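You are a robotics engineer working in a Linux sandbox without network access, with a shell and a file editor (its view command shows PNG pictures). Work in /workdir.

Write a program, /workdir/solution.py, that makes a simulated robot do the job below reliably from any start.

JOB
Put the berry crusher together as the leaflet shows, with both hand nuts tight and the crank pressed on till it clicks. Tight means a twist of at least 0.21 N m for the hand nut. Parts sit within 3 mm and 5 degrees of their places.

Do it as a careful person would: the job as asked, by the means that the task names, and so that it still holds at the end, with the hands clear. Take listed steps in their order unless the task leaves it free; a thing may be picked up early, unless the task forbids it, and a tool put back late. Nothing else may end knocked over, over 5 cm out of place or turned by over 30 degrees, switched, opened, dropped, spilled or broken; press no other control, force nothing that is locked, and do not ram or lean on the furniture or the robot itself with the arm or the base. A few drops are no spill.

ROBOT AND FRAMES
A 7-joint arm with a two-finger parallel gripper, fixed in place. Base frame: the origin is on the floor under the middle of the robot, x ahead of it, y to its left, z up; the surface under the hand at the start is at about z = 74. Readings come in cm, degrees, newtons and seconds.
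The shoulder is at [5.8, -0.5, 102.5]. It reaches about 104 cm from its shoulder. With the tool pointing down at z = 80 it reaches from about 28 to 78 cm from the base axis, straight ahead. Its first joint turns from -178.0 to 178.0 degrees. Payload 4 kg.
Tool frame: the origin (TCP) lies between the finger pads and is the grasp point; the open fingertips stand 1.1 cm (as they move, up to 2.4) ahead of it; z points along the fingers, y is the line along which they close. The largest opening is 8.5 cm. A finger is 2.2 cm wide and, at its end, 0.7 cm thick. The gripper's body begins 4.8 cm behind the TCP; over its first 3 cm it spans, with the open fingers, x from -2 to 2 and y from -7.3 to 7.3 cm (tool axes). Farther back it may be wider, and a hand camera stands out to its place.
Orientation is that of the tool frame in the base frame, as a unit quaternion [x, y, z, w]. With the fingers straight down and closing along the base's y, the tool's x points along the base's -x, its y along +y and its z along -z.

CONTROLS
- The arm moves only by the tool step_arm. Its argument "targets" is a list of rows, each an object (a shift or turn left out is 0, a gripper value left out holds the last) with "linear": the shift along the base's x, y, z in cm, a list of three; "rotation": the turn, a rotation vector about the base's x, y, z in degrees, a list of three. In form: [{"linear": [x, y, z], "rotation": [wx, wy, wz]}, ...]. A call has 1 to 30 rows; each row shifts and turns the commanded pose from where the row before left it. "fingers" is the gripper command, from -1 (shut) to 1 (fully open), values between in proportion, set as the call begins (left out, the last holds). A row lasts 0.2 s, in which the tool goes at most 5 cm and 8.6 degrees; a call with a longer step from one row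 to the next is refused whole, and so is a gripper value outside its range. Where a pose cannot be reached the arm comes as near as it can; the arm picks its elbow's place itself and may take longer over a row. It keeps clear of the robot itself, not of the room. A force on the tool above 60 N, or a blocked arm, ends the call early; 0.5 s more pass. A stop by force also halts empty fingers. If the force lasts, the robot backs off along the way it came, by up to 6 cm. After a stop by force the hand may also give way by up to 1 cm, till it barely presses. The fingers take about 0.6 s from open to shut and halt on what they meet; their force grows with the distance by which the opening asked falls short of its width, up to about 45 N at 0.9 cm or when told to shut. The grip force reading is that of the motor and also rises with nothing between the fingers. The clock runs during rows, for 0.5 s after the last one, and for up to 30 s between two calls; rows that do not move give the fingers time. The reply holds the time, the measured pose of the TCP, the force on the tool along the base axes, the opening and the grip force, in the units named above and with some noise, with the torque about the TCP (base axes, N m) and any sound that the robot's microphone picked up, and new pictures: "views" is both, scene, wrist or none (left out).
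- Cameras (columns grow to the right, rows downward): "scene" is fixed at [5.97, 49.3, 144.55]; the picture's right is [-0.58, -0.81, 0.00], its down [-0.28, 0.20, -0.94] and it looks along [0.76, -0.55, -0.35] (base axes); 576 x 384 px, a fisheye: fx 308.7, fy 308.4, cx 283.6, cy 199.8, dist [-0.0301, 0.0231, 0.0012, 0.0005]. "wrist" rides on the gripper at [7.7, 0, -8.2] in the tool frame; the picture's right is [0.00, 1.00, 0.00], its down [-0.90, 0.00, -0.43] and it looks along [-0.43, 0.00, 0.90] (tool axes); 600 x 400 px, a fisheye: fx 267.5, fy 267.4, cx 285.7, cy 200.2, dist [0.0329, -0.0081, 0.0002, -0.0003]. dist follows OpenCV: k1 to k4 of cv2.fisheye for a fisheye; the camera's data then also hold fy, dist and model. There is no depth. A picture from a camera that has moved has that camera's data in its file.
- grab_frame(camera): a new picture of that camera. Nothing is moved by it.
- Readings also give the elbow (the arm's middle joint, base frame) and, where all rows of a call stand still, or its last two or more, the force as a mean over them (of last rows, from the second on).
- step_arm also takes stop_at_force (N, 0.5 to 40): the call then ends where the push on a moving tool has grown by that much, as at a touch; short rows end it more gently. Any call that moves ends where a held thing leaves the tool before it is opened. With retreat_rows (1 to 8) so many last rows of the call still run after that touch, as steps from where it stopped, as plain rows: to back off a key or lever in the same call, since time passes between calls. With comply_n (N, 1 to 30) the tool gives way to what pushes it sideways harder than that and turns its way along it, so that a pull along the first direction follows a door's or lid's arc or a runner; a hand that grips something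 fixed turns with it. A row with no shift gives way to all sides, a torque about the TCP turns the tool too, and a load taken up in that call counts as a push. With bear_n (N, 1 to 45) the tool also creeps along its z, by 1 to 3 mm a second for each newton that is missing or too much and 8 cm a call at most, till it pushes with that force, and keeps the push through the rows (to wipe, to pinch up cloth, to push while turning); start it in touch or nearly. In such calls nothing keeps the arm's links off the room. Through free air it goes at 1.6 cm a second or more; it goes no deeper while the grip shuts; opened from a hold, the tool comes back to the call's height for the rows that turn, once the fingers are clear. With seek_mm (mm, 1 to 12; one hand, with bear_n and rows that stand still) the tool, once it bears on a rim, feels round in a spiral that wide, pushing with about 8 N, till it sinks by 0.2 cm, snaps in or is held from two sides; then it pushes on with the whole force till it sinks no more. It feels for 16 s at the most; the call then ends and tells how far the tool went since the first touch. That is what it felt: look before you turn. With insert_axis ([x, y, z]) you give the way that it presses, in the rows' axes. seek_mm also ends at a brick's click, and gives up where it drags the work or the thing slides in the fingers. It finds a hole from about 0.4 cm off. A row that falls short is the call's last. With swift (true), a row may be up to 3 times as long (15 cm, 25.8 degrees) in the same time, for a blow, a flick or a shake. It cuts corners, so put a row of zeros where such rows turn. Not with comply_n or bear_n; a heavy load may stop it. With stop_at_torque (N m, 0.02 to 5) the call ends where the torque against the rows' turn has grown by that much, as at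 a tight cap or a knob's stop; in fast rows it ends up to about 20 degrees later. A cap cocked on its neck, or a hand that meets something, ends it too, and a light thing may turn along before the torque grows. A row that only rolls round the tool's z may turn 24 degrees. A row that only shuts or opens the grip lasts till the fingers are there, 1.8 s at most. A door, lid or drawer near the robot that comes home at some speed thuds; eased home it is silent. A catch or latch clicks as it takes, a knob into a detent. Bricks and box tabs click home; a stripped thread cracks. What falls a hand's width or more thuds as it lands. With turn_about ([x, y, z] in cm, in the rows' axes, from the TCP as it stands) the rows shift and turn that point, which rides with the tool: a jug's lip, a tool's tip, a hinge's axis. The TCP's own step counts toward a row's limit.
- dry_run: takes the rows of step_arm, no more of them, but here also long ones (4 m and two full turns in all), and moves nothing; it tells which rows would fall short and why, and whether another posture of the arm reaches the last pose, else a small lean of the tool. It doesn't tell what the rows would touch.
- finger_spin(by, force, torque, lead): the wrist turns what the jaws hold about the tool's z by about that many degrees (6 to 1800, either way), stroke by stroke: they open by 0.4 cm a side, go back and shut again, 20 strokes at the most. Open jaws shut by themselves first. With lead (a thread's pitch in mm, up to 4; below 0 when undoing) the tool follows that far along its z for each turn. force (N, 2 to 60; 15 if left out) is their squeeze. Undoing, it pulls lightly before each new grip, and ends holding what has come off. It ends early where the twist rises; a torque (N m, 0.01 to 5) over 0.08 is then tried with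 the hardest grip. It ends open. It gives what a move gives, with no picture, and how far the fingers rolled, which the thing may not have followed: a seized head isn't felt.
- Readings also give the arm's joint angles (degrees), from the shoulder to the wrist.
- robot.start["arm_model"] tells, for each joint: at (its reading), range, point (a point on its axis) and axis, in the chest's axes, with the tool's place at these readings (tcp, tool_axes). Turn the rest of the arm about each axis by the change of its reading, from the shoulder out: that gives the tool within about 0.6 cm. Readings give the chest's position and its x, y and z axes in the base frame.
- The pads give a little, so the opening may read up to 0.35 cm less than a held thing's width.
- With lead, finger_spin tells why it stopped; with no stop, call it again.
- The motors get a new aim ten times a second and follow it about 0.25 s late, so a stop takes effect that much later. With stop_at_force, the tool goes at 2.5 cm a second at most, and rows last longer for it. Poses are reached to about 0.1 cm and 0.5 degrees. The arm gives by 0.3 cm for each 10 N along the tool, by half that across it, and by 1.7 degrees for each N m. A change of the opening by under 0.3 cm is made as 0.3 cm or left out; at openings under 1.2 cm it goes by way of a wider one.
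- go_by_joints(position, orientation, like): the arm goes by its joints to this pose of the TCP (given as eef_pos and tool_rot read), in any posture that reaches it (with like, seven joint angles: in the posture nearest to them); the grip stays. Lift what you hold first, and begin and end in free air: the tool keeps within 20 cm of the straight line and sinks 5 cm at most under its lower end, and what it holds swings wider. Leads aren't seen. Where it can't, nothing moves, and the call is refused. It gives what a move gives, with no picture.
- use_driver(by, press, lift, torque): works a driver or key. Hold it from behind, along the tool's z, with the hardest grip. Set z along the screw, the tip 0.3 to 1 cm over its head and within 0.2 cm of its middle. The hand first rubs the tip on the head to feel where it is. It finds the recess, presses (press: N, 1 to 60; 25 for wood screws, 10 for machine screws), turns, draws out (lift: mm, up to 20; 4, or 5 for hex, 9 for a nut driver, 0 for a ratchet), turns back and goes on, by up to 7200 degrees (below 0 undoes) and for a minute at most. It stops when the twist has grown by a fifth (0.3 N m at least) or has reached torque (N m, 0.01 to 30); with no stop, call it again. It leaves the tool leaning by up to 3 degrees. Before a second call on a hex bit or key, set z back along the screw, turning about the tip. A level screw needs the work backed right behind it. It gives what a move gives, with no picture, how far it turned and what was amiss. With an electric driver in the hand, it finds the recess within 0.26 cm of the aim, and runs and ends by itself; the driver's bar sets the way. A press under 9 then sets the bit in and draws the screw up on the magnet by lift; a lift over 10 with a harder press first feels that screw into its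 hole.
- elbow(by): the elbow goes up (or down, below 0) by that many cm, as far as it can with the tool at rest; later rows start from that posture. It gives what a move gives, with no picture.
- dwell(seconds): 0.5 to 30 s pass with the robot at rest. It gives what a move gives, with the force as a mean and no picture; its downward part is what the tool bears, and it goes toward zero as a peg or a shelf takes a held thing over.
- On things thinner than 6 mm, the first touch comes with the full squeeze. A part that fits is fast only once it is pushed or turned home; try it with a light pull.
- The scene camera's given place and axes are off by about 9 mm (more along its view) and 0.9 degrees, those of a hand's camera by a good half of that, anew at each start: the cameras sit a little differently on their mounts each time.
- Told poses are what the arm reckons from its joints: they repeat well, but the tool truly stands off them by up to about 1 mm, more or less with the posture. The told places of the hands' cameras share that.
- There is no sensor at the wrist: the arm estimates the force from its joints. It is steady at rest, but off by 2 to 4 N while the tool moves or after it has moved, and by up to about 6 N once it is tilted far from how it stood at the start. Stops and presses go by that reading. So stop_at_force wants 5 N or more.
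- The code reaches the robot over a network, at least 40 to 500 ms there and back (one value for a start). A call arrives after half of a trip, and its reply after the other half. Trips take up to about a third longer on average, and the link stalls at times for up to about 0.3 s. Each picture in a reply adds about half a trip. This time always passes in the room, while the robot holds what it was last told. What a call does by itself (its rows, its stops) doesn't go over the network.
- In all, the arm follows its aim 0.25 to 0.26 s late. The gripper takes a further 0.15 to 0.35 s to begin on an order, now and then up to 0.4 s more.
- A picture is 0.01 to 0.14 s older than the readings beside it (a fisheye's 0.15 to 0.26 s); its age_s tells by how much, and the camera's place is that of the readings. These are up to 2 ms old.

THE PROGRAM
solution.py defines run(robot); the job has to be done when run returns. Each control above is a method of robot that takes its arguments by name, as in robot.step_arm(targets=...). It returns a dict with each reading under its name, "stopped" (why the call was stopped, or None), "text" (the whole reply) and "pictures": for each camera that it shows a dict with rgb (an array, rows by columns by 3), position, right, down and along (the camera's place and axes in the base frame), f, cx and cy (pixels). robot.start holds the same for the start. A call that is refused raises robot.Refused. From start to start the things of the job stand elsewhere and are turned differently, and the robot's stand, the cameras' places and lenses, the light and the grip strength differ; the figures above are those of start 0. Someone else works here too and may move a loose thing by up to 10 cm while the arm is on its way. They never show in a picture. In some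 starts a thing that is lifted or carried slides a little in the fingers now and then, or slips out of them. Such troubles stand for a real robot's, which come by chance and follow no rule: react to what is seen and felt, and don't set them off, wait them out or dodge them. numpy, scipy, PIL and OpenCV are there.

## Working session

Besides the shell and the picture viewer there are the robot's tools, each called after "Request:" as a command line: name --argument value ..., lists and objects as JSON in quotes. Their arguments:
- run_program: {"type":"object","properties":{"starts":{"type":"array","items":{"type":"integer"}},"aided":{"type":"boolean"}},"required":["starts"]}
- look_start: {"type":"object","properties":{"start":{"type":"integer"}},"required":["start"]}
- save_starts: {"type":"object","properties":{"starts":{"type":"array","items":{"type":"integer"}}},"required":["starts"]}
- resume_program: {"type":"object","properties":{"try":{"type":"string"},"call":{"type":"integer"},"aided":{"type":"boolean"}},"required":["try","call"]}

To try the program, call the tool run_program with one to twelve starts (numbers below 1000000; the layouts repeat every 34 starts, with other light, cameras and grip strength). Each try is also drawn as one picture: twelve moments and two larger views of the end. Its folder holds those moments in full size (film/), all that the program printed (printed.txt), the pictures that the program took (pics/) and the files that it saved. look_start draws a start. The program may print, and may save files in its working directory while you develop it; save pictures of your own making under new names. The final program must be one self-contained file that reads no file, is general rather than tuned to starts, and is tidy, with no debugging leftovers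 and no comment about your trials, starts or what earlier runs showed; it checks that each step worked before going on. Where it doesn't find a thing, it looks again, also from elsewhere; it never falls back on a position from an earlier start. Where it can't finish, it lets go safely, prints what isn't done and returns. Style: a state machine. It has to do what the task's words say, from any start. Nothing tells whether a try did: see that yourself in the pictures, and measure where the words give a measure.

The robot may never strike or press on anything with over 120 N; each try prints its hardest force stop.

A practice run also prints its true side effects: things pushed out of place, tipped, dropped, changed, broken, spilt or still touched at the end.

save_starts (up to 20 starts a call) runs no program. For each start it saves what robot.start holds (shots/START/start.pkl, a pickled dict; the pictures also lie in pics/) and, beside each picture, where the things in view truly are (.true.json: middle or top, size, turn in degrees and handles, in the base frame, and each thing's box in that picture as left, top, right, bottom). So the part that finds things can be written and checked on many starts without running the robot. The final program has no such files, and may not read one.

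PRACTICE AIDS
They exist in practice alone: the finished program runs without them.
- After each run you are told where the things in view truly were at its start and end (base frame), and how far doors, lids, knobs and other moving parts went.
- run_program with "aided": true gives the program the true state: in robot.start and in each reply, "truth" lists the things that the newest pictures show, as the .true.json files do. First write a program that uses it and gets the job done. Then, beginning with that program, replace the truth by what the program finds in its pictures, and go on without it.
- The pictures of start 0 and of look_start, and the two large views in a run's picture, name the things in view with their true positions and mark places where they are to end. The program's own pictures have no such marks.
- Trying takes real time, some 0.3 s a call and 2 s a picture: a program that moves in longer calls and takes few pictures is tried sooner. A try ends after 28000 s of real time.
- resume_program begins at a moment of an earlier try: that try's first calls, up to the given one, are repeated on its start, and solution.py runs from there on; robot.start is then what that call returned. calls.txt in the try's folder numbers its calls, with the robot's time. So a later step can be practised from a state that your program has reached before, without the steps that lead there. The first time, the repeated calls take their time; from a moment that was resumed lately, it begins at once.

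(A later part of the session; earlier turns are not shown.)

```bash
cd /workdir; cat src/f_plan.py; cat src/d_arm.py
```

```text
# ------------------------------------------------------------ grasp planning

# across: the part's axis along which the pads close; point: the middle of the pinch; depth: of the fingertips beyond
# it; final: the part can be fitted with this grip; round_: the pinch may be rolled about the part's own axis.
Grip = collections.namedtuple('Grip', 'across point depth width opening final round_', defaults=(False, False))

GRIPS = {
    'bearing': (Grip(X, (0, 0, 2.3), 1.1, 2.0, 3.8, True), Grip(X, (0, 0, 1.1), 1.1, 2.0, 3.8),
                Grip(Y, (0, 0, 2.0), 1.0, 3.1, 4.8), Grip(Z, (0, 0, 1.71), 1.0, 3.4, 5.0)),
    'board': (Grip(X, (0, 0, 4.5), 1.0, 0.45, 2.2, True), Grip(Z, (0, 0, 2.775), 1.0, 5.55, 7.0),
              *(Grip(X, (0, y, z), 1.0, 0.45, 2.2) for y, z in ((0, 1.05), (3.8, 2.775), (-3.8, 2.775)))),
    'idle roller': (Grip(X, (0, 0, 0), 0.5, 4.38, 5.8, True, True),),
    'drive roller': (Grip(X, (0, 0, 0), 0.5, 4.38, 5.8, True, True),),
    'keeper': (Grip(X, (0, 0, 1.45), 0.42, 1.8, 3.4, True), Grip(Z, (0, 2.37, 0.95), 1.0, 1.9, 3.4)),
    'nut': (Grip(X, (0.09, 0, 2.0), 0.8, 2.57, 4.2, True), Grip(Y, (0.3, 0, 2.0), 0.8, 2.62, 4.2)),
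    'hopper': (Grip(Y, (0, 0, 5.9), 1.2, 7.6, FULL_OPENING, True),),
    'crank': (Grip(X, (0, -0.1, 0), 0.42, 2.6, 4.2, True, True),)}

# place: the part's pose in the frame's axes; way: the direction in which it goes in;
# entry: how far before its place it can first touch; short: how far before its place the fingers must let go.
Step = collections.namedtuple('Step', 'name place entry short way', defaults=(0.0, -Z))

STEPS = (
    *(Step('bearing', pose((sx * NOTCH_X, sy * WALL_Y, NOTCH_FLOOR), 90), 3.3) for sx, sy in CORNERS),
    *(Step('board', pose((sx * GROOVE_X, 0, GROOVE_FLOOR)), 5.55) for sx in SIGNS),
    Step('idle roller', pose((NOTCH_X, 0, SHAFT_Z)), 3.8, 2.1),
    Step('drive roller', pose((-NOTCH_X, 0, SHAFT_Z)), 3.8, 2.1),
    *(Step('keeper', pose((0, sy * WALL_Y, 10.3), 90), 2.2) for sy in SIGNS),
    *(Step('nut', pose((0, sy * WALL_Y, 12.2)), 1.2) for sy in SIGNS),
    Step('hopper', pose((0, 0, WALL_TOP)), 3.1),
    Step('crank', pose((-NOTCH_X, -9.75, SHAFT_Z)), 1.8, way=Y))

# tool: its pose in the part's axes; aligned: that pose once the pads have squared the part up.
Pinch = collections.namedtuple('Pinch', 'grip tool aligned cost final')

# pick: the tool's pose on the table; in_hand: the part's pose in the tool frame; goal: where the part is to go.
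Plan = collections.namedtuple('Plan', 'thing grip pick in_hand goal final')


def lean_of(tool):
    return 180 - tilt_of(tool)


@functools.lru_cache(maxsize=None)
def pinches(name):
    """All ways to pinch a part."""
    found, spins = [], range(0, 360, 72 if name == 'nut' else 360)
    for grip in GRIPS[name]:
        ahead = -X if grip.across[2] else -Z
        rolls = (0, 10, -10, 20, -20, 30, -30) if grip.round_ else (0, 7, -7, 14, -14) if grip.width < 5 else (0,)
        for side, pitch, roll in itertools.product(SIGNS, range(-180, 180, 6), rolls):
            square = np.array([np.cross(side * grip.across, ahead), side * grip.across, ahead]).T
            tool, aligned = (backed(pose(grip.point, R), R[:, 2], fingertip(grip.width) - grip.depth) for R in (
                square @ rot(X * r) @ rot(-Y * pitch) for r in (roll, roll * (name == 'crank'))))
            askew = 0 if grip.round_ else abs(roll)
            final = grip.final and (grip.round_ or name == 'board' or (not askew and -27 < pitch < 15))
            found += [Pinch(grip, pose(turn=spin) @ tool, pose(turn=spin) @ aligned, 3 * askew + 0.5 * max(0, pitch) * final,
                            final) for spin in spins]
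    return found


def table_gap(tool, width):
    """The height of the hand's lowest point, for a pose given over the table's top."""
    return (hand_points(round(width, 1)) @ tool[2, :3]).min() + tool[2, 3]


class Planner:
    """Chooses grasps that the arm reaches and that keep the hand clear of everything else."""
    RELEASE, TABLE_GAP, MOST_LEAN = 0.8, 0.12, 56

    def __init__(self, kinematics, scene):
        self.kinematics, self.scene = kinematics, scene

    @property
    def table(self):
        return pose(self.scene.frame.pose[2, 3] * Z)

    def clearance(self, tool, width, *but):
        """The gap between the hand and the nearest thing."""
        points, gap = apply(tool, hand_points(round(width, 1))), np.inf
        for model, T in self.scene.others(*but):
            local = apply(inv(T), points)
            local = local[np.linalg.norm(local - model.centre, axis=1) < model.radius + 2.5]
            if len(local):
                gap = min(gap, model.depth(local).min())
        return gap

    def reaches(self, *poses):
        return all(map(self.kinematics.is_easy, poses)) and self.kinematics.joints(poses[0]) is not None

    def can_pick(self, thing, grip, tool, least=0.1):
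        """Gives the gap that is left round the hand, or 0 where it is under the least or the arm doesn't reach."""
        near, gap = backed(tool, tool[:3, 2], 6), np.inf
        if not all(map(self.kinematics.is_easy, (tool, backed(tool, -Z, 4), near))):
            return 0.0
        for T in (tool, backed(tool, tool[:3, 2], 2.5), near, backed(near, -Z, 3.5), backed(near, -Z, 7)):
            gap = min(gap, self.clearance(T, grip.opening, thing))
            if gap < least:
                return 0.0
        return gap if self.reaches(tool) else 0.0

    def can_visit(self, tool, width):
        return self.reaches(tool) and all(self.clearance(backed(tool, -Z, up), width) > 2 for up in (0, 3, 6, 9))

    def can_fit(self, thing, step, grip, in_hand, goal):
        way = self.scene.frame.pose[:3, :3] @ step.way
        tool = backed(goal @ inv(in_hand), way, step.short)
        if lean_of(tool) > (1 if thing.name == 'nut' else 33):
            return False
        hover = backed(tool, way, step.entry - step.short + 0.6)
        return self.reaches(tool, hover) and all(
            self.clearance(T, min(FULL_OPENING, grip.width + self.RELEASE), thing) > -0.02 for T in (tool, hover))

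    def goals(self, thing, step):
        """The part's place, in each of the ways round that fit."""
        turns = range(0, 360, 18) if thing.name == 'nut' else range(0, 360, thing.period)
        return [self.scene.frame.pose @ step.place @ pose(turn=turn) for turn in turns]

    def twist(self, tool):
        """How far the last joint stands from its middle."""
        return abs(self.kinematics.polar(tool)[3])

    def awkwardness(self, step, tool):
        if step.name == 'crank':
            wanted = self.scene.frame.pose @ pointing_down((0, 0, 0), -90, 12)
            return 1.5 * apart(wanted, pose(turn=tool[:3, :3]))[1]
        return lean_of(tool) + 0.1 * self.twist(tool)

    def off_table(self, pinch, *rests):
        """The pinch, shifted to keep the hand off the table with the part at rest in these poses; or None."""
        for rest, at_pick in zip(rests, (True, False)):
            tool = rest @ (pinch.tool if at_pick else pinch.aligned)
            if lean_of(tool) > self.MOST_LEAN:
                return None
            lift = max(0.0, self.TABLE_GAP - min(table_gap(tool, w) for w in (pinch.grip.width, pinch.grip.opening)))
            if lift > (1.2 if not pinch.final or lean_of(tool) > 33 else 0.2):
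                return None
            shift = pose(lift * rest[2, :3])
            pinch = pinch._replace(tool=shift @ pinch.tool, aligned=shift @ pinch.aligned, cost=pinch.cost + 10 * lift)
        return pinch

    def turning_pinches(self, thing, rest, most_turns):
        """Pinches that take a part from its pose of rest to a stance: (cost, pinch, stance), the best first."""
        found = []
        for pinch in pinches(thing.name):
            if rest[2, :3] @ pinch.tool[:3, 2] > -0.5:
                continue
            for stance in thing.stances:
                level = abs(stance.pose[2, :3] @ pinch.aligned[:3, 1]) < 0.1
                both = level and stance.turns <= most_turns and self.off_table(pinch, rest, stance.pose)
                if both:
                    leans = lean_of(rest @ both.tool), lean_of(stance.pose @ both.aligned)
                    found.append((60 + 150 * stance.turns + both.cost + max(leans), both, stance))
        return sorted(found, key=lambda f: f[0])

    def plan(self, thing, step=None, clear_of=None):
        """The best grasp with which the part can be fitted, or else set down where it is better to take."""
        rest, goals = inv(self.table) @ thing.pose, self.goals(thing, step) if step else ()
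        options = self.turning_pinches(thing, rest, thing.turns)
        for pinch in pinches(thing.name):
            pinch = goals and pinch.final and rest[2, :3] @ pinch.tool[:3, 2] < -0.5 and self.off_table(pinch, rest)
            for goal in goals if pinch and goals[0][2, :3] @ pinch.aligned[:3, 2] < -0.83 else ():
                cost = pinch.cost + lean_of(rest @ pinch.tool) + self.awkwardness(step, goal @ pinch.aligned)
                options.append((cost, pinch, goal))
        gaps, searches, best = {}, collections.Counter(), (np.inf, None)
        for cost, pinch, goal in sorted(options, key=lambda o: o[0]):
            if cost >= best[0]:
                break
            tool, in_hand, final = thing.pose @ pinch.tool, inv(pinch.aligned), not isinstance(goal, Stance)
            if id(pinch) not in gaps:
                gaps[id(pinch)] = self.can_pick(thing, pinch.grip, tool)
            cost += 40 * max(0.0, 0.7 - gaps[id(pinch)]) + 0.03 * self.twist(tool)
            if not gaps[id(pinch)] or cost >= best[0] or searches[id(goal)] >= 4:
                continue
            if not final:
                searches[id(goal)] += 1
                goal = self.spot_for(thing, pinch.grip, in_hand, goal, clear_of)
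            if goal is not None and (not final or self.can_fit(thing, step, pinch.grip, in_hand, goal)):
                best = (cost, Plan(thing, pinch.grip, tool, in_hand, goal, final))
        return best

    def clearing(self, part):
        """A grasp that takes the nearest loose part away from one that can't be got at; or None."""
        def gap(other):
            return other.model.depth(apply(inv(other.pose) @ part.pose, part.model.probe)).min()

        neighbours = [t for t in self.scene.loose() if t in self.scene.parts and t is not part and gap(t) < 3]
        return next(filter(None, (self.plan(t, clear_of=part)[1] for t in sorted(neighbours, key=gap))), None)

    def dragging(self, part):
        """Two poses by which the shut fingertips, set on top of a part, draw it into the open; or None."""
        scene, room, shut = self.scene, self.scene.room(part), Grip(X, None, 0, 0, 0)
        others, points = scene.others(part, near=part.middle, within=10), apply(part.pose, part.model.face_points)
        spot = np.r_[part.middle[:2], points[np.linalg.norm((points - part.middle)[:, :2], axis=1) < 1, 2].max()]
        shifts = sorted((rot(Z * angle) @ X * 4 for angle in range(0, 360, 20)),
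                        key=lambda shift: -scene.on_map(room, apply(pose(shift) @ part.pose, part.model.probe)).mean())
        for shift in shifts[:9]:
            if max(scene.overlap(part.model, pose(shift * k / 8) @ part.pose, others) for k in range(2, 9)) > 0.02:
                continue
            for pitch, heading in itertools.product((0, 15, -15, 30, -30, 45, -45), range(0, 360, 30)):
                tool = pointing_down(spot, heading, pitch)
                tool = backed(tool, tool[:3, 2], fingertip(0))
                if all(self.can_pick(part, shut, pose(shift * k / 2) @ tool, 0.3) for k in range(3)):
                    return tool, pose(shift) @ tool
        return None

    def spot_for(self, thing, grip, in_hand, stance, clear_of=None):
        """A pose on bare table, in easy reach, at which a part can be set down in this stance and taken anew."""
        scene, room = self.scene, self.scene.room(thing, clear_of)
        onward = [pinch for _, pinch, _ in self.turning_pinches(thing, stance.pose, stance.turns - 1)[:6]]
        half = np.ptp(apply(stance.pose, thing.model.vertices)[:, :2], axis=0) / 2
        radius = np.linalg.norm((scene.cells - self.kinematics.shoulder)[..., :2], axis=2)
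        inland = cv2.distanceTransform(scene.top.astype(np.uint8), cv2.DIST_L2, 5) * scene.CELL
        cost = np.linalg.norm(scene.cells - thing.middle, axis=2)
        cost -= 6 * np.minimum(room, half.max() + 4) + 3 * np.minimum(inland, 12)
        cost[(room < half.min() + 1.5) | (radius < 36) | (radius > (76 if clear_of else 68))] = np.inf
        second_best = None
        while np.isfinite(cost.min()):
            spot = scene.cells[np.unravel_index(cost.argmin(), cost.shape)]
            goals = [pose(spot, self.kinematics.azimuth(spot) + yaw) @ stance.pose for yaw in range(0, 360, 20)]
            for goal in sorted(goals, key=lambda g: self.strain(g @ inv(in_hand))):
                if scene.on_map(room, apply(goal, thing.model.vertices)).min() >= 1.5 \
                        and self.can_pick(thing, grip, goal @ inv(in_hand), 0.5):
                    if not onward or any(self.can_pick(thing, p.grip, goal @ p.tool, 0.7) for p in onward):
                        return goal
                    if second_best is None and stance.turns != thing.turns:
                        second_best = goal
            cost[np.linalg.norm(scene.cells - spot, axis=2) < 4] = np.inf
        return second_best

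    def strain(self, tool):
        """How far a pose is from the easy ones, with the fingers down or outward and the wrist untwisted."""
        outward = rot(Z * self.kinematics.azimuth(tool[:3, 3])) @ X
        return self.twist(tool) - 300 * (tool[:3, 2] @ outward)

    def resting_place(self, thing, grip, in_hand):
        """Where a part can be set down as it lies in the hand, upright if that can be; or None."""
        for stance in thing.stances:
            tool = stance.pose @ inv(in_hand)
            if lean_of(tool) < self.MOST_LEAN and table_gap(tool, grip.width) > -0.5:
                goal = self.spot_for(thing, grip, in_hand, stance)
                if goal is not None:
                    return goal
        return None
# ----------------------------------------------------------------------- arm

DOWN = np.diag([1.0, -1.0, -1.0])


def pointing_down(position, heading, pitch=0.0):
    """A tool pose with the camera toward heading; pitch swings the fingers away from the camera's side."""
    return pose(position, rot(Z * heading) @ rot(Y * pitch) @ DOWN)


class Kinematics:
    """The arm's joints, to tell beforehand which poses it reaches with its elbow up."""
    STRETCH, FOLD, BEND = 71.8, 28.5, (16, 110)

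    def __init__(self, start):
        model = start['arm_model']
        chest = pose(start['chest position'], np.array(start['chest axes'], float).T)
        self.zero, self.limits = np.array(model['at']), np.array(model['range'])
        self.points, self.axes = apply(chest, model['point']), unit(np.array(model['axis']) @ chest[:3, :3].T)
        self.tool = chest @ pose(model['tcp'], Rotation.from_matrix(np.array(model['tool_axes']).T).as_matrix())
        self.shoulder = np.array([*self.points[0, :2], self.points[1, 2]])
        self.hand_length = (self.tool[:3, 3] - self.points[5]) @ self.tool[:3, 2]
        self.upper_arm, self.forearm = (abs((self.points[k + 1] - self.points[k - 1]) @ self.axes[k]) for k in (2, 4))

    def forward(self, joints):
        turns = rot(self.axes * (joints - self.zero)[:, None])
        T, points, axes = np.eye(4), [], []
        for point, axis, turn in zip(self.points, self.axes, turns):
            points.append(apply(T, point))
            axes.append(T[:3, :3] @ axis)
            T = T @ pose(point - turn @ point, turn)
        T = T @ self.tool
        axes = np.array(axes)
        return T, np.hstack([np.radians(np.cross(axes, T[:3, 3] - np.array(points))), axes]).T

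    def azimuth(self, position):
        return bearing_of(position - self.shoulder)

    def radius(self, position):
        return np.linalg.norm((position - self.shoulder)[:2])

    def is_easy(self, T):
        """Whether the arm is neither stretched nor folded at a pose, and its wrist neither straight nor at its end."""
        wrist = T[:3, 3] - self.hand_length * T[:3, 2] - self.shoulder
        stretch = np.linalg.norm(wrist)
        if not self.FOLD < stretch < self.STRETCH:
            return False
        line = wrist / stretch
        below = unit(line * line[2] - Z)
        corner = math.acos((self.forearm ** 2 + stretch ** 2 - self.upper_arm ** 2) / (2 * self.forearm * stretch))
        along, under = line @ T[:3, 2], below @ T[:3, 2]
        bend = math.acos(np.clip(along * math.cos(corner) + under * math.sin(corner), -1, 1))
        return math.degrees(math.atan2(under, along) - corner) > self.BEND[0] and math.degrees(bend) < self.BEND[1]

    def joints(self, T):
        """The joint angles for a pose, or None where one would come near its end."""
        azimuth = self.azimuth(T[:3, 3])
        q = np.array([azimuth, 45, 0, 75, 0, 60, self.polar(T)[3]], float)
        free = [0, 1, 3, 4, 5, 6]
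        for _ in range(25):
            now, slopes = self.forward(q)
            error = between(now, T)
            if np.abs(error).max() < 0.05:
                room = np.minimum(q - self.limits[:, 0], self.limits[:, 1] - q)
                return q if (room > [10, 10, 10, 5, 100, 5, 14]).all() and q[5] > 12 else None
            step = np.linalg.lstsq(slopes[:, free], error, rcond=None)[0]
            q[free] += step * min(1.0, 25 / np.abs(step).max())
        return None

    def eased(self, T):
        """The pose, with the fingers swung outward or inward as far as it takes to make it an easy one."""
        axis = rot(Z * self.azimuth(T[:3, 3])) @ -Y
        leaned = (pose(T[:3, 3], rot(axis * s * lean) @ T[:3, :3]) for lean in np.arange(0, 50, 0.5) for s in SIGNS)
        return next(filter(self.is_easy, leaned), T)

    def polar(self, T):
        """A pose as radius, azimuth, height, roll against the outward direction, and swing from straight down."""
        p, azimuth = T[:3, 3], self.azimuth(T[:3, 3])
        swing = np.cross(-Z, T[:3, 2])
        swing = unit(swing) * math.degrees(math.acos(min(1.0, -T[2, 2])))
        heading = yaw_of(rot(-swing) @ T[:3, :3])
        return np.r_[self.radius(p), azimuth, p[2], wrap(heading - azimuth), (rot(-Z * azimuth) @ swing)[:2]]

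    def _pose(self, polar):
        radius, azimuth, z, roll, *swing = polar
        outward = rot(Z * azimuth)
        position = np.r_[(self.shoulder + radius * outward[:, 0])[:2], z]
        return pose(position, outward @ rot([*swing, 0]) @ rot(Z * roll) @ DOWN)

    def route(self, start, roll, goal, height, inner=60.0):
        """Poses that go up to a height, round the shoulder at no more than the inner radius, and down.
        roll is the last joint's angle at the start."""
        a, b = self.polar(start), self.polar(goal)
        a[3] = roll + wrap(a[3] - roll)
        top_a, top_b = a.copy(), b.copy()
        top_a[2], top_b[2] = max(a[2], height), max(b[2], height)
        in_a, in_b = top_a.copy(), top_b.copy()
        if abs(a[1] - b[1]) > 12 or abs(a[3] - b[3]) > 45:
            in_a[0], in_b[0] = min(a[0], inner), min(b[0], inner)
        corners, poses = [a, top_a, in_a, in_b, top_b, b], []
        for p, q in zip(corners, corners[1:]):
            change = np.abs(q - p)
            count = math.ceil(max(math.hypot(change[0], change[2], math.radians(change[1]) * max(p[0], q[0])) / 3.5,
                                  (change[1] + change[3]) / 7.5, change[4:].max() / 4) - 1e-3)
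            poses += [self.eased(self._pose(p + (q - p) * (k + 1) / count)) for k in range(count)]
        return poses[:-1] + [goal]


class Blocked(Exception):
    """A move through free air met something or fell short."""


class Dropped(Exception):
    """The part has left the fingers."""


class Arm:
    """Moves and readings. The tool's pose is kept in line with the camera's told place."""

    def __init__(self, robot):
        self.robot, self.kinematics = robot, Kinematics(robot.start)
        self.correction, self.heard, self.view, self.held_width = np.zeros(6), '', None, None
        self._note(robot.start, with_picture=False)
        self.rig = Rig(robot.start['pictures']['wrist'], self.tool)
        self.commanded = self.reading

    def _note(self, reply, with_picture=True):
        self.reply, self.width = reply, reply['width']
        self.reading = pose(reply['eef_pos'], Rotation.from_quat(reply['tool_rot']).as_matrix())
        self.force = np.array(reply.get('mean force', reply['wrist_force']), float)
        self.heard += str(reply.get('heard', ''))
        if with_picture and 'wrist' in reply['pictures']:
            self.view = View(self.rig, reply['pictures']['wrist'], self.width)
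            self.correction = between(self.reading, self.view.tool)
        return reply

    @property
    def tool(self):
        return nudged(self.reading, self.correction)

    @property
    def aim(self):
        return nudged(self.commanded, self.correction)

    def call(self, control, **arguments):
        """A control that moves the arm in its own way."""
        reply = self._note(getattr(self.robot, control)(**arguments))
        self.commanded = self.reading
        return reply

    def follow(self, poses, pace=4.5, opening=None, look=False, **options):
        """Go through the poses, by at most pace cm a row. Gives the reason if the robot stopped."""
        rows, last = [], self.aim
        for T in poses:
            change = between(last, T)
            count = max(1, math.ceil(max(np.linalg.norm(change[:3]) / pace, np.linalg.norm(change[3:]) / 8.4) - 1e-6))
            rows += [{'linear': (change[:3] / count).tolist(), 'rotation': (change[3:] / count).tolist()}] * count
            last = T
        rows += [{}] * (2 * look if rows else 1)
        if opening is not None:
            options['fingers'] = float(np.clip(2 * opening / FULL_OPENING - 1, -1, 1))
        goal = nudged(last, -self.correction)
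        for k in range(0, len(rows), 30):
            views = 'wrist' if look and k + 30 >= len(rows) else 'none'
            reply = self._note(self.robot.step_arm(targets=rows[k:k + 30], views=views, **options))
            why = reply['stopped'] or ('out of reach' if 'out of reach' in reply['text'] else None)
            if why:
                goal = self.reading
                break
        self.commanded = goal
        if self.held_width and self.width < 0.5 * self.held_width:
            self.held_width = None
            raise Dropped
        return why

    def move(self, *poses, **options):
        """A move through free air. Gives the picture, if one is asked for."""
        why = self.follow(poses, **options)
        miss = between(self.commanded, self.reading)
        self.commanded = nudged(self.commanded, miss * (0.3 if np.linalg.norm(miss[:3]) < 0.25 else 1))
        distance, angle = apart(self.tool, poses[-1])
        if why:
            self.look()
        if distance > 1.0 or angle > 4:
            raise Blocked(why or 'the arm fell short')
        return self.view

    def go_by_joints(self, T):
        """Go to a pose in the usual posture, from whatever posture the arm is in."""
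        self.call('go_by_joints', position=T[:3, 3].tolist(), like=self.kinematics.joints(T).tolist(),
                  orientation=Rotation.from_matrix(T[:3, :3]).as_quat().tolist())

    @property
    def is_cramped(self):
        """Whether the wrist has flipped or a joint has come to its end."""
        joints, limits = np.array(self.reply['joint angles']), self.kinematics.limits
        return joints[5] < 5 or min((joints - limits[:, 0]).min(), (limits[:, 1] - joints).min()) < 2

    def travel(self, T, height, **options):
        """Go to a pose by way of a height."""
        if abs(self.reply['joint angles'][2]) > 25:
            self.call('elbow', by=15)
        return self.move(*self.kinematics.route(self.aim, self.reply['joint angles'][6], T, height), **options)

    def feel_in(self, way):
        """Bear on a rim and feel round for the hole."""
        self.call('step_arm', targets=[{}] * 3, bear_n=12, seek_mm=5, insert_axis=way.tolist())

    def look(self, opening=None):
        self.follow([], opening=opening, look=True)
        return self.view

    def open(self, opening):
        self.held_width = None
        self.follow([], opening=opening)
```

```bash
cd /workdir; cat src/a_geometry.py src/b_models.py
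```

```text
import collections
import contextlib
import functools
import itertools
import math
import weakref

import cv2
import numpy as np
from scipy.spatial import ConvexHull
from scipy.spatial.transform import Rotation

# Units: cm, degrees, newtons. A pose is a 4 x 4 matrix.
X, Y, Z = np.eye(3)


# ------------------------------------------------------------------ geometry

def wrap(angle, period=360.0):
    return (angle + period / 2) % period - period / 2


def unit(v):
    return v / (np.linalg.norm(v, axis=-1, keepdims=True) + 1e-12)


def rot(vector):
    return Rotation.from_rotvec(np.asarray(vector, float), degrees=True).as_matrix()


def rotvec(matrix):
    return Rotation.from_matrix(matrix[:3, :3]).as_rotvec(degrees=True)


def pose(position=(0, 0, 0), turn=0.0):
    """A pose from a position and either a rotation matrix or a yaw."""
    T = np.eye(4)
    T[:3, :3] = turn if np.ndim(turn) == 2 else rot(Z * turn)
    T[:3, 3] = position
    return T


def inv(T):
    return pose(-T[:3, :3].T @ T[:3, 3], T[:3, :3].T)


def apply(T, points):
    return np.asarray(points, float) @ T[:3, :3].T + T[:3, 3]


def bearing_of(v):
    return math.degrees(math.atan2(v[1], v[0]))


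def yaw_of(T):
    return bearing_of(T[:3, 0])


def tilt_of(T):
    return math.degrees(math.acos(min(1.0, max(-1.0, T[2, 2]))))


def nudged(T, d):
    """T shifted by d[:3] and turned by d[3:] about its own origin, in the outer axes."""
    return pose(T[:3, 3] + d[:3], rot(d[3:]) @ T[:3, :3])


def backed(T, way, distance):
    return pose(T[:3, 3] - way * distance, T[:3, :3])


def turned_about(T, turn, point):
    """T turned in the outer axes about a point of its own."""
    return pose(apply(T, point) - turn @ T[:3, :3] @ point, turn @ T[:3, :3])


def best_of(options):
    """The best of some (merit, pose) pairs."""
    return max(options, key=lambda option: option[0])


def between(A, B):
    """The nudge that takes A to B."""
    return np.r_[B[:3, 3] - A[:3, 3], rotvec(B[:3, :3] @ A[:3, :3].T)]


def apart(A, B):
    """Distance and angle between two poses."""
    return np.linalg.norm(between(A, B).reshape(2, 3), axis=1)


# -------------------------------------------------------------- solid models

def box(x0, x1, y0, y1, z0, z1):
    return np.array(list(itertools.product((x0, x1), (y0, y1), (z0, z1))), float)


def prism(outline, axis, low, high):
    return np.array([np.insert(np.array(p, float), axis, h) for h in (low, high) for p in outline])


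def lathe(profile, axis=2, at=(0, 0), sides=24):
    """A convex solid of revolution from (radius, height) pairs."""
    angles = np.arange(sides) * 2 * math.pi / sides
    return np.array([np.insert([at[0] + r * math.cos(a), at[1] + r * math.sin(a)], axis, h)
                     for r, h in profile for a in angles])


def mirrored(points, sx=1, sy=1):
    return points * np.array([sx, sy, 1.0])


class Model:
    """A union of coloured convex solids, with sample points on its edges and faces."""

    def __init__(self, solids, holes=(), step=0.25, least=1, polished=False):
        self.solids, self.polished = solids, polished
        self.vertices = np.vstack([v for _, v in solids])
        self.centre = (self.vertices.min(0) + self.vertices.max(0)) / 2
        self.radius = np.linalg.norm(self.vertices - self.centre, axis=1).max()
        self.planes, edges, faces, first = [], [], [], 0
        for colour, v in solids:
            hull = ConvexHull(v)
            equations = hull.equations
            _, keep = np.unique(equations.round(4) + 0.0, axis=0, return_index=True)
            self.planes.append(equations[keep])
            for f, corners in enumerate(hull.simplices):
                faces += self._face_samples(v[corners], equations[f, :3], colour, 1.6 * step)
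                for k, g in enumerate(hull.neighbors[f]):
                    if g > f and equations[f, :3] @ equations[g, :3] < 0.9999:
                        i, j = np.delete(corners, k)
                        count = max(least, round(np.linalg.norm(v[i] - v[j]) / step))
                        edges += [(first + i, first + j, (n + 0.5) / count, *equations[f, :3], *equations[g, :3])
                                  for n in range(count)]
            first += len(v)
        self.first_plane = np.cumsum([0] + [len(p) for p in self.planes[:-1]])
        self.planes = np.vstack(self.planes)
        self._keep_outer_edges(np.array(edges))
        for centre, normal, radius in holes:
            self._add_hole(np.array(centre, float), np.array(normal, float), radius)
        points, normals = np.array([f[0] for f in faces]), np.array([f[1] for f in faces])
        outer = ~self.contains(points + 0.02 * normals)
        self.face_points, self.face_normals = points[outer], normals[outer]
        self.face_colours = np.array([f[2] for f in faces])[outer]
        self.probe = self.face_points[::len(self.face_points) // 30 + 1]

    @staticmethod
    def _face_samples(triangle, normal, colour, step):
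        a, b, c = triangle
        rng = np.random.default_rng(int(abs(triangle.sum() + normal @ [1, 2, 3]) * 1e4))
        count = int(np.linalg.norm(np.cross(b - a, c - a)) / 2 / step ** 2 + rng.random())
        return [(w @ triangle, normal, colour) for w in rng.dirichlet([1, 1, 1], count)]

    def _keep_outer_edges(self, edges):
        a, b = self.vertices[edges[:, 0].astype(int)], self.vertices[edges[:, 1].astype(int)]
        points, n1, n2 = a + (b - a) * edges[:, 2:3], edges[:, 3:6], edges[:, 6:9]
        keep = ~(self.contains(points + 0.03 * n1 - 0.005 * n2) | self.contains(points + 0.03 * n2 - 0.005 * n1))
        self.edge_ends = edges[keep, :3]
        self.points, self.tangents = points[keep], unit(b - a)[keep]
        self.n1, self.n2 = n1[keep], n2[keep]
        self.sharp = np.sum(self.n1 * self.n2, axis=1) < 0.6

    def _add_hole(self, centre, normal, radius, count=16):
        u = unit(np.cross(normal, [0.3, 0.5, 0.8]))
        angles = np.arange(count)[:, None] * 2 * math.pi / count
        radial = np.cos(angles) * u + np.sin(angles) * np.cross(normal, u)
        self.points = np.vstack([self.points, centre + radius * radial])
        self.tangents = np.vstack([self.tangents, np.cross(normal, radial)])
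        self.n1 = np.vstack([self.n1, np.tile(normal, (count, 1))])
        self.n2 = np.vstack([self.n2, np.tile(-normal * 1e-3, (count, 1))])
        self.sharp = np.r_[self.sharp, np.ones(count, bool)]

    def depth(self, points):
        """Roughly the signed distance to the model, below zero inside."""
        side = points @ self.planes[:, :3].T + self.planes[:, 3]
        return np.maximum.reduceat(side, self.first_plane, axis=1).min(axis=1)

    def contains(self, points):
        return self.depth(points) < 0

    def hides(self, points, eye, grow=-0.004):
        """Which of the lines from the points to the eye pass through the model."""
        line = eye - points
        share = np.clip(np.sum((self.centre - points) * line, axis=1) / np.sum(line * line, axis=1), 0, 1)
        hidden = np.linalg.norm(points + share[:, None] * line - self.centre, axis=1) < self.radius + abs(grow)
        if hidden.any():
            start = (points[hidden] @ self.planes[:, :3].T + self.planes[:, 3] - grow).astype(np.float32)
            slope = (self.planes[:, :3] @ eye + self.planes[:, 3] - grow).astype(np.float32) - start
            slope[np.abs(slope) < 1e-9] = 1e-9
            t = -start / slope
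            enter = np.maximum.reduceat(np.where(slope < 0, t, 0), self.first_plane, axis=1)
            leave = np.minimum.reduceat(np.where(slope > 0, t, 1), self.first_plane, axis=1)
            hidden[hidden] = (np.maximum(enter, 0) < np.minimum(leave, 1)).any(axis=1)
        return hidden

    def edges_seen_from(self, eye):
        """Indices of the visible edge samples, and which of them lie on an outline."""
        towards = unit(eye - self.points)
        f1, f2 = np.sum(towards * self.n1, axis=1), np.sum(towards * self.n2, axis=1)
        outline = f1 * f2 < 0
        crease = self.sharp & (np.minimum(f1, f2) > 0.08)
        index = np.flatnonzero((outline | crease) & (np.abs(np.sum(towards * self.tangents, axis=1)) < 0.96))
        index = index[~self.hides(self.points[index], eye)]
        return index, outline[index]

    def faces_seen_from(self, eye):
        index = np.flatnonzero(np.sum(unit(eye - self.face_points) * self.face_normals, axis=1) > 0.1)
        return index[~self.hides(self.face_points[index], eye)]


# ---------------------------------------------------------- the kit's shapes
# The frame's axes: x from the chute's low end to the back, y to the left, z up from the table.
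# A loose part's origin is the middle of its foot; a roller's and the crank's lie on their axis.

WALL_Y, WALL_TOP = 5.3, 11.2
NOTCH_X, NOTCH_FLOOR = 2.35, 7.82
GROOVE_X, GROOVE_FLOOR = 5.5, 5.65
SHAFT_Z, STUD_TOP = 9.65, 13.4
THREAD_PITCH, THREAD_TURNS = 0.125, 6
SIGNS = (1, -1)
CORNERS = tuple(itertools.product(SIGNS, SIGNS))


def frame_model():
    solids = [('green', box(-8.47, 8.47, -8.55, 8.55, 0, 0.82)),
              ('steel', prism([(-10, 2.05), (6.02, 5.0), (6.02, 4.8), (-10, 1.85)], 1, -4.6, 4.6))]
    for sy in SIGNS:
        solids += [('green', mirrored(b, 1, sy)) for b in (
            box(-7.98, 7.98, 4.6, 6, 0.82, 5.72), box(-5.23, 5.23, 4.6, 6, 5.72, NOTCH_FLOOR),
            box(-1.05, 1.05, 4.6, 6, NOTCH_FLOOR, WALL_TOP))]
        solids.append(('steel', lathe([(0.4, WALL_TOP), (0.4, 13.25), (0.3, STUD_TOP)], 2, (0, sy * WALL_Y), 12)))
    for sx, sy in CORNERS:
        solids += [('green', mirrored(b, sx, sy)) for b in (
            box(3.65, 5.23, 4.6, 6, NOTCH_FLOOR, WALL_TOP), box(5.23, 5.77, 5.23, 6, 5.72, WALL_TOP),
            box(5.77, 7.98, 4.6, 6, 5.72, WALL_TOP))]
        solids.append(('steel', lathe([(0.4, WALL_TOP), (0.4, 12.27), (0.2, 12.7)], 2, (sx * 6.9, sy * WALL_Y), 12)))
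        solids.append(('steel', lathe([(0.58, 0.82), (0.58, 1.3)], 2, (sx * 6.8, sy * 7.39), 6)))
    return Model(solids, step=0.4)


def bearing_model():
    solids = [('brass', prism([(-1.16, 0), (1.16, 0), (1.26, 0.16), (1.26, 1.15), (-1.26, 1.15), (-1.26, 0.16)],
                              0, -0.71, 0.71))]
    cheek = prism([(0.66, 1.15), (1.26, 1.15), (1.26, 3.42), (0.84, 3.42), (0.66, 2.93)], 0, -0.75, 0.75)
    flange = prism([(0.88, 0), (1, 0), (1, 3.42), (0.75, 3.42), (0.75, 0.45)], 1, 0.84, 1.58)
    solids += [('brass', mirrored(cheek, 1, sy)) for sy in SIGNS]
    return Model(solids + [('brass', mirrored(flange, sx, sy)) for sx, sy in CORNERS], step=0.17)


def board_model():
    return Model([('white', box(-0.225, 0.225, -5.17, 5.17, 0, 5.55))], step=0.3, least=16)


def roller_model(colour, long_end):
    shaft = [(0.5, -long_end), (0.6, 0.15 - long_end), (0.6, 8.0), (0.5, 8.15)]
    return Model([(colour, lathe([(2.19, -4.16), (2.19, 4.16)], 1)), ('steel', lathe(shaft, 1))], step=0.35)


def keeper_model():
    feet = [('steel', mirrored(box(-0.7, 0.7, 1.85, 2.9, 0, 0.8), 1, sy)) for sy in SIGNS]
    holes = [((0, 0, 1.9), Z, 0.46), ((0, 0, 0.8), -Z, 0.46)]
    return Model([('steel', box(-0.9, 0.9, -4.59, 4.59, 0.8, 1.9))] + feet, holes, step=0.25, polished=True)


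def nut_model():
    lobe = np.vstack([lathe([(0.42, 1.38), (0.42, 2.6)], 2, (0.955, 0), 16),
                      prism([(0, 0), (0.863, 0.627), (0.863, -0.627)], 2, 1.38, 2.6)])
    lobes = [('black', lobe @ rot(Z * 72 * k)) for k in range(5)]
    return Model([('brass', lathe([(0.85, 0), (0.85, 1.38)]))] + lobes, step=0.17)


def hopper_model():
    solids = []
    for s in SIGNS:
        solids += [('red', v) for v in (
            mirrored(prism([(-5.3, 0.7), (5.3, 0.7), (8.5, 7.2), (-8.5, 7.2)], 1, 3.5, 3.8), 1, s),
            mirrored(prism([(5, 0.7), (5.3, 0.7), (8.5, 7.2), (8.2, 7.2)], 1, -3.5, 3.5), s, 1),
            mirrored(box(5.05, 7.97, -6.38, 6.38, 0, 0.7), s, 1))]
    return Model(solids, [((sx * 6.9, sy * WALL_Y, 0.7), Z, 0.47) for sx, sy in CORNERS], step=0.45)


def crank_model():
    """The bore opens toward +y, the arm hangs down and the handle points toward -y."""
    handle = [(0.7, -1.4), (1.0, -3.75), (0.97, -4.9), (0.58, -5.4)]
    return Model([('red', lathe([(1.3, -1.4), (1.3, 1.4)], 1)), ('red', box(-0.735, 0.735, -1.4, -0.65, -6.5, 0)),
                  ('wood', lathe(handle, 1, (0, -5.7)))], [((0, 1.4, 0), Y, 0.78)], step=0.22)


def cradle_model():
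    solids = [('wood', box(-6.17, 6.17, -6.15, 6.15, 0, 0.6))]
    for sy in SIGNS:
        solids += [('wood', mirrored(b, 1, sy)) for b in (
            box(-6.17, 6.17, 4.8, 6, 0.6, 2.6), box(-3.07, 3.07, 4.8, 6, 2.6, 3.6),
            box(4.53, 6.17, 4.8, 6, 2.6, 3.6), box(-6.17, -4.53, 4.8, 6, 2.6, 3.6))]
    return Model(solids, step=0.5)


def rest_model():
    return Model([('wood', b) for b in (
        box(-3, 3, -3.4, 2.55, 0, 0.8), box(-2.38, 2.38, -0.47, 1.35, 0.8, 7),
        box(1.39, 2.38, -0.47, 1.35, 7, 7.8), box(-2.38, -1.39, -0.47, 1.35, 7, 7.8))], step=0.35)


def stand_model():
    return Model([('wood', box(-3.7, 3.7, -4.47, 4.47, 0, 2.4))], step=0.4)


def leaflet_model():
    sheet = prism([(0, 0), (14.5, 26.3), (14.8, 26.1), (0.3, 0)], 1, -21, 21)
    return Model([('white', sheet)], step=1.2)


def group_model(*members):
    """One model from several (model, pose) pairs."""
    return Model([(colour, apply(T, v)) for model, T in members for colour, v in model.solids], step=0.4)


# --------------------------------------------------------------- the gripper

FULL_OPENING = 8.5


def fingertip(width):
    """How far the fingertips stand ahead of the tool's origin; they swing on an arc."""
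    return math.sqrt(5.75 ** 2 - (width / 2 - 0.55) ** 2) - 3.27


def pad_solids(width):
    tip = fingertip(width)
    outline = [(s * x, tip - back) for s in SIGNS for x, back in ((1.1, 3.85), (1.1, 0.48), (0.6, 0))]
    return [('black', mirrored(prism(outline, 1, width / 2, width / 2 + 0.67), 1, s)) for s in SIGNS]


@functools.lru_cache(maxsize=None)
def pads_model(width):
    return Model(pad_solids(width), step=0.15)


@functools.lru_cache(maxsize=None)
def linkage_model(width):
    """The hand without its pads, and without the camera."""
    half, tip, shut = width / 2, fingertip(width), 1 - width / FULL_OPENING
    knuckle = (6.9 - 0.7 * shut, -8.7 + 2.4 * shut)
    back = prism([(half + 0.67, tip - 0.5), (half + 1.35, tip - 1.1), (half + 1.9, tip - 4), (half + 0.67, tip - 4)],
                 0, -0.8, 0.8)
    links = prism([(half + 0.1, tip - 3.9), (half + 1.6, tip - 3.6), (half + 3.2, tip - 4.9), knuckle, (4.3, -10),
                   (0.7, -8)], 0, -2, 2)
    solids = [('black', mirrored(v, 1, s)) for v in (back, links) for s in SIGNS]
    return Model(solids + [('black', box(-2, 2, -3, 3, -10, -6.2))], step=0.8)


@functools.lru_cache(maxsize=None)
def hand_points(width):
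    """Points on the skin of the whole hand, in the tool frame."""
    housing = Model([('black', v) for v in (
        lathe([(4.2, -9), (4.6, -14), (4.6, -30)], 2, sides=12), box(-6.2, -3, -2.5, 2.5, -13.5, -7.8),
        box(3, 9.2, -4.6, 4.6, -18, -12), prism([(6.4, -8.6), (9.6, -7.2), (11, -10), (8, -12), (3, -12)], 1, -3, 3))],
        step=1.3)
    pads = Model(pad_solids(width), step=0.45)
    return np.vstack([p for m in (housing, linkage_model(width), pads) for p in (m.points, m.face_points, m.vertices)])
```

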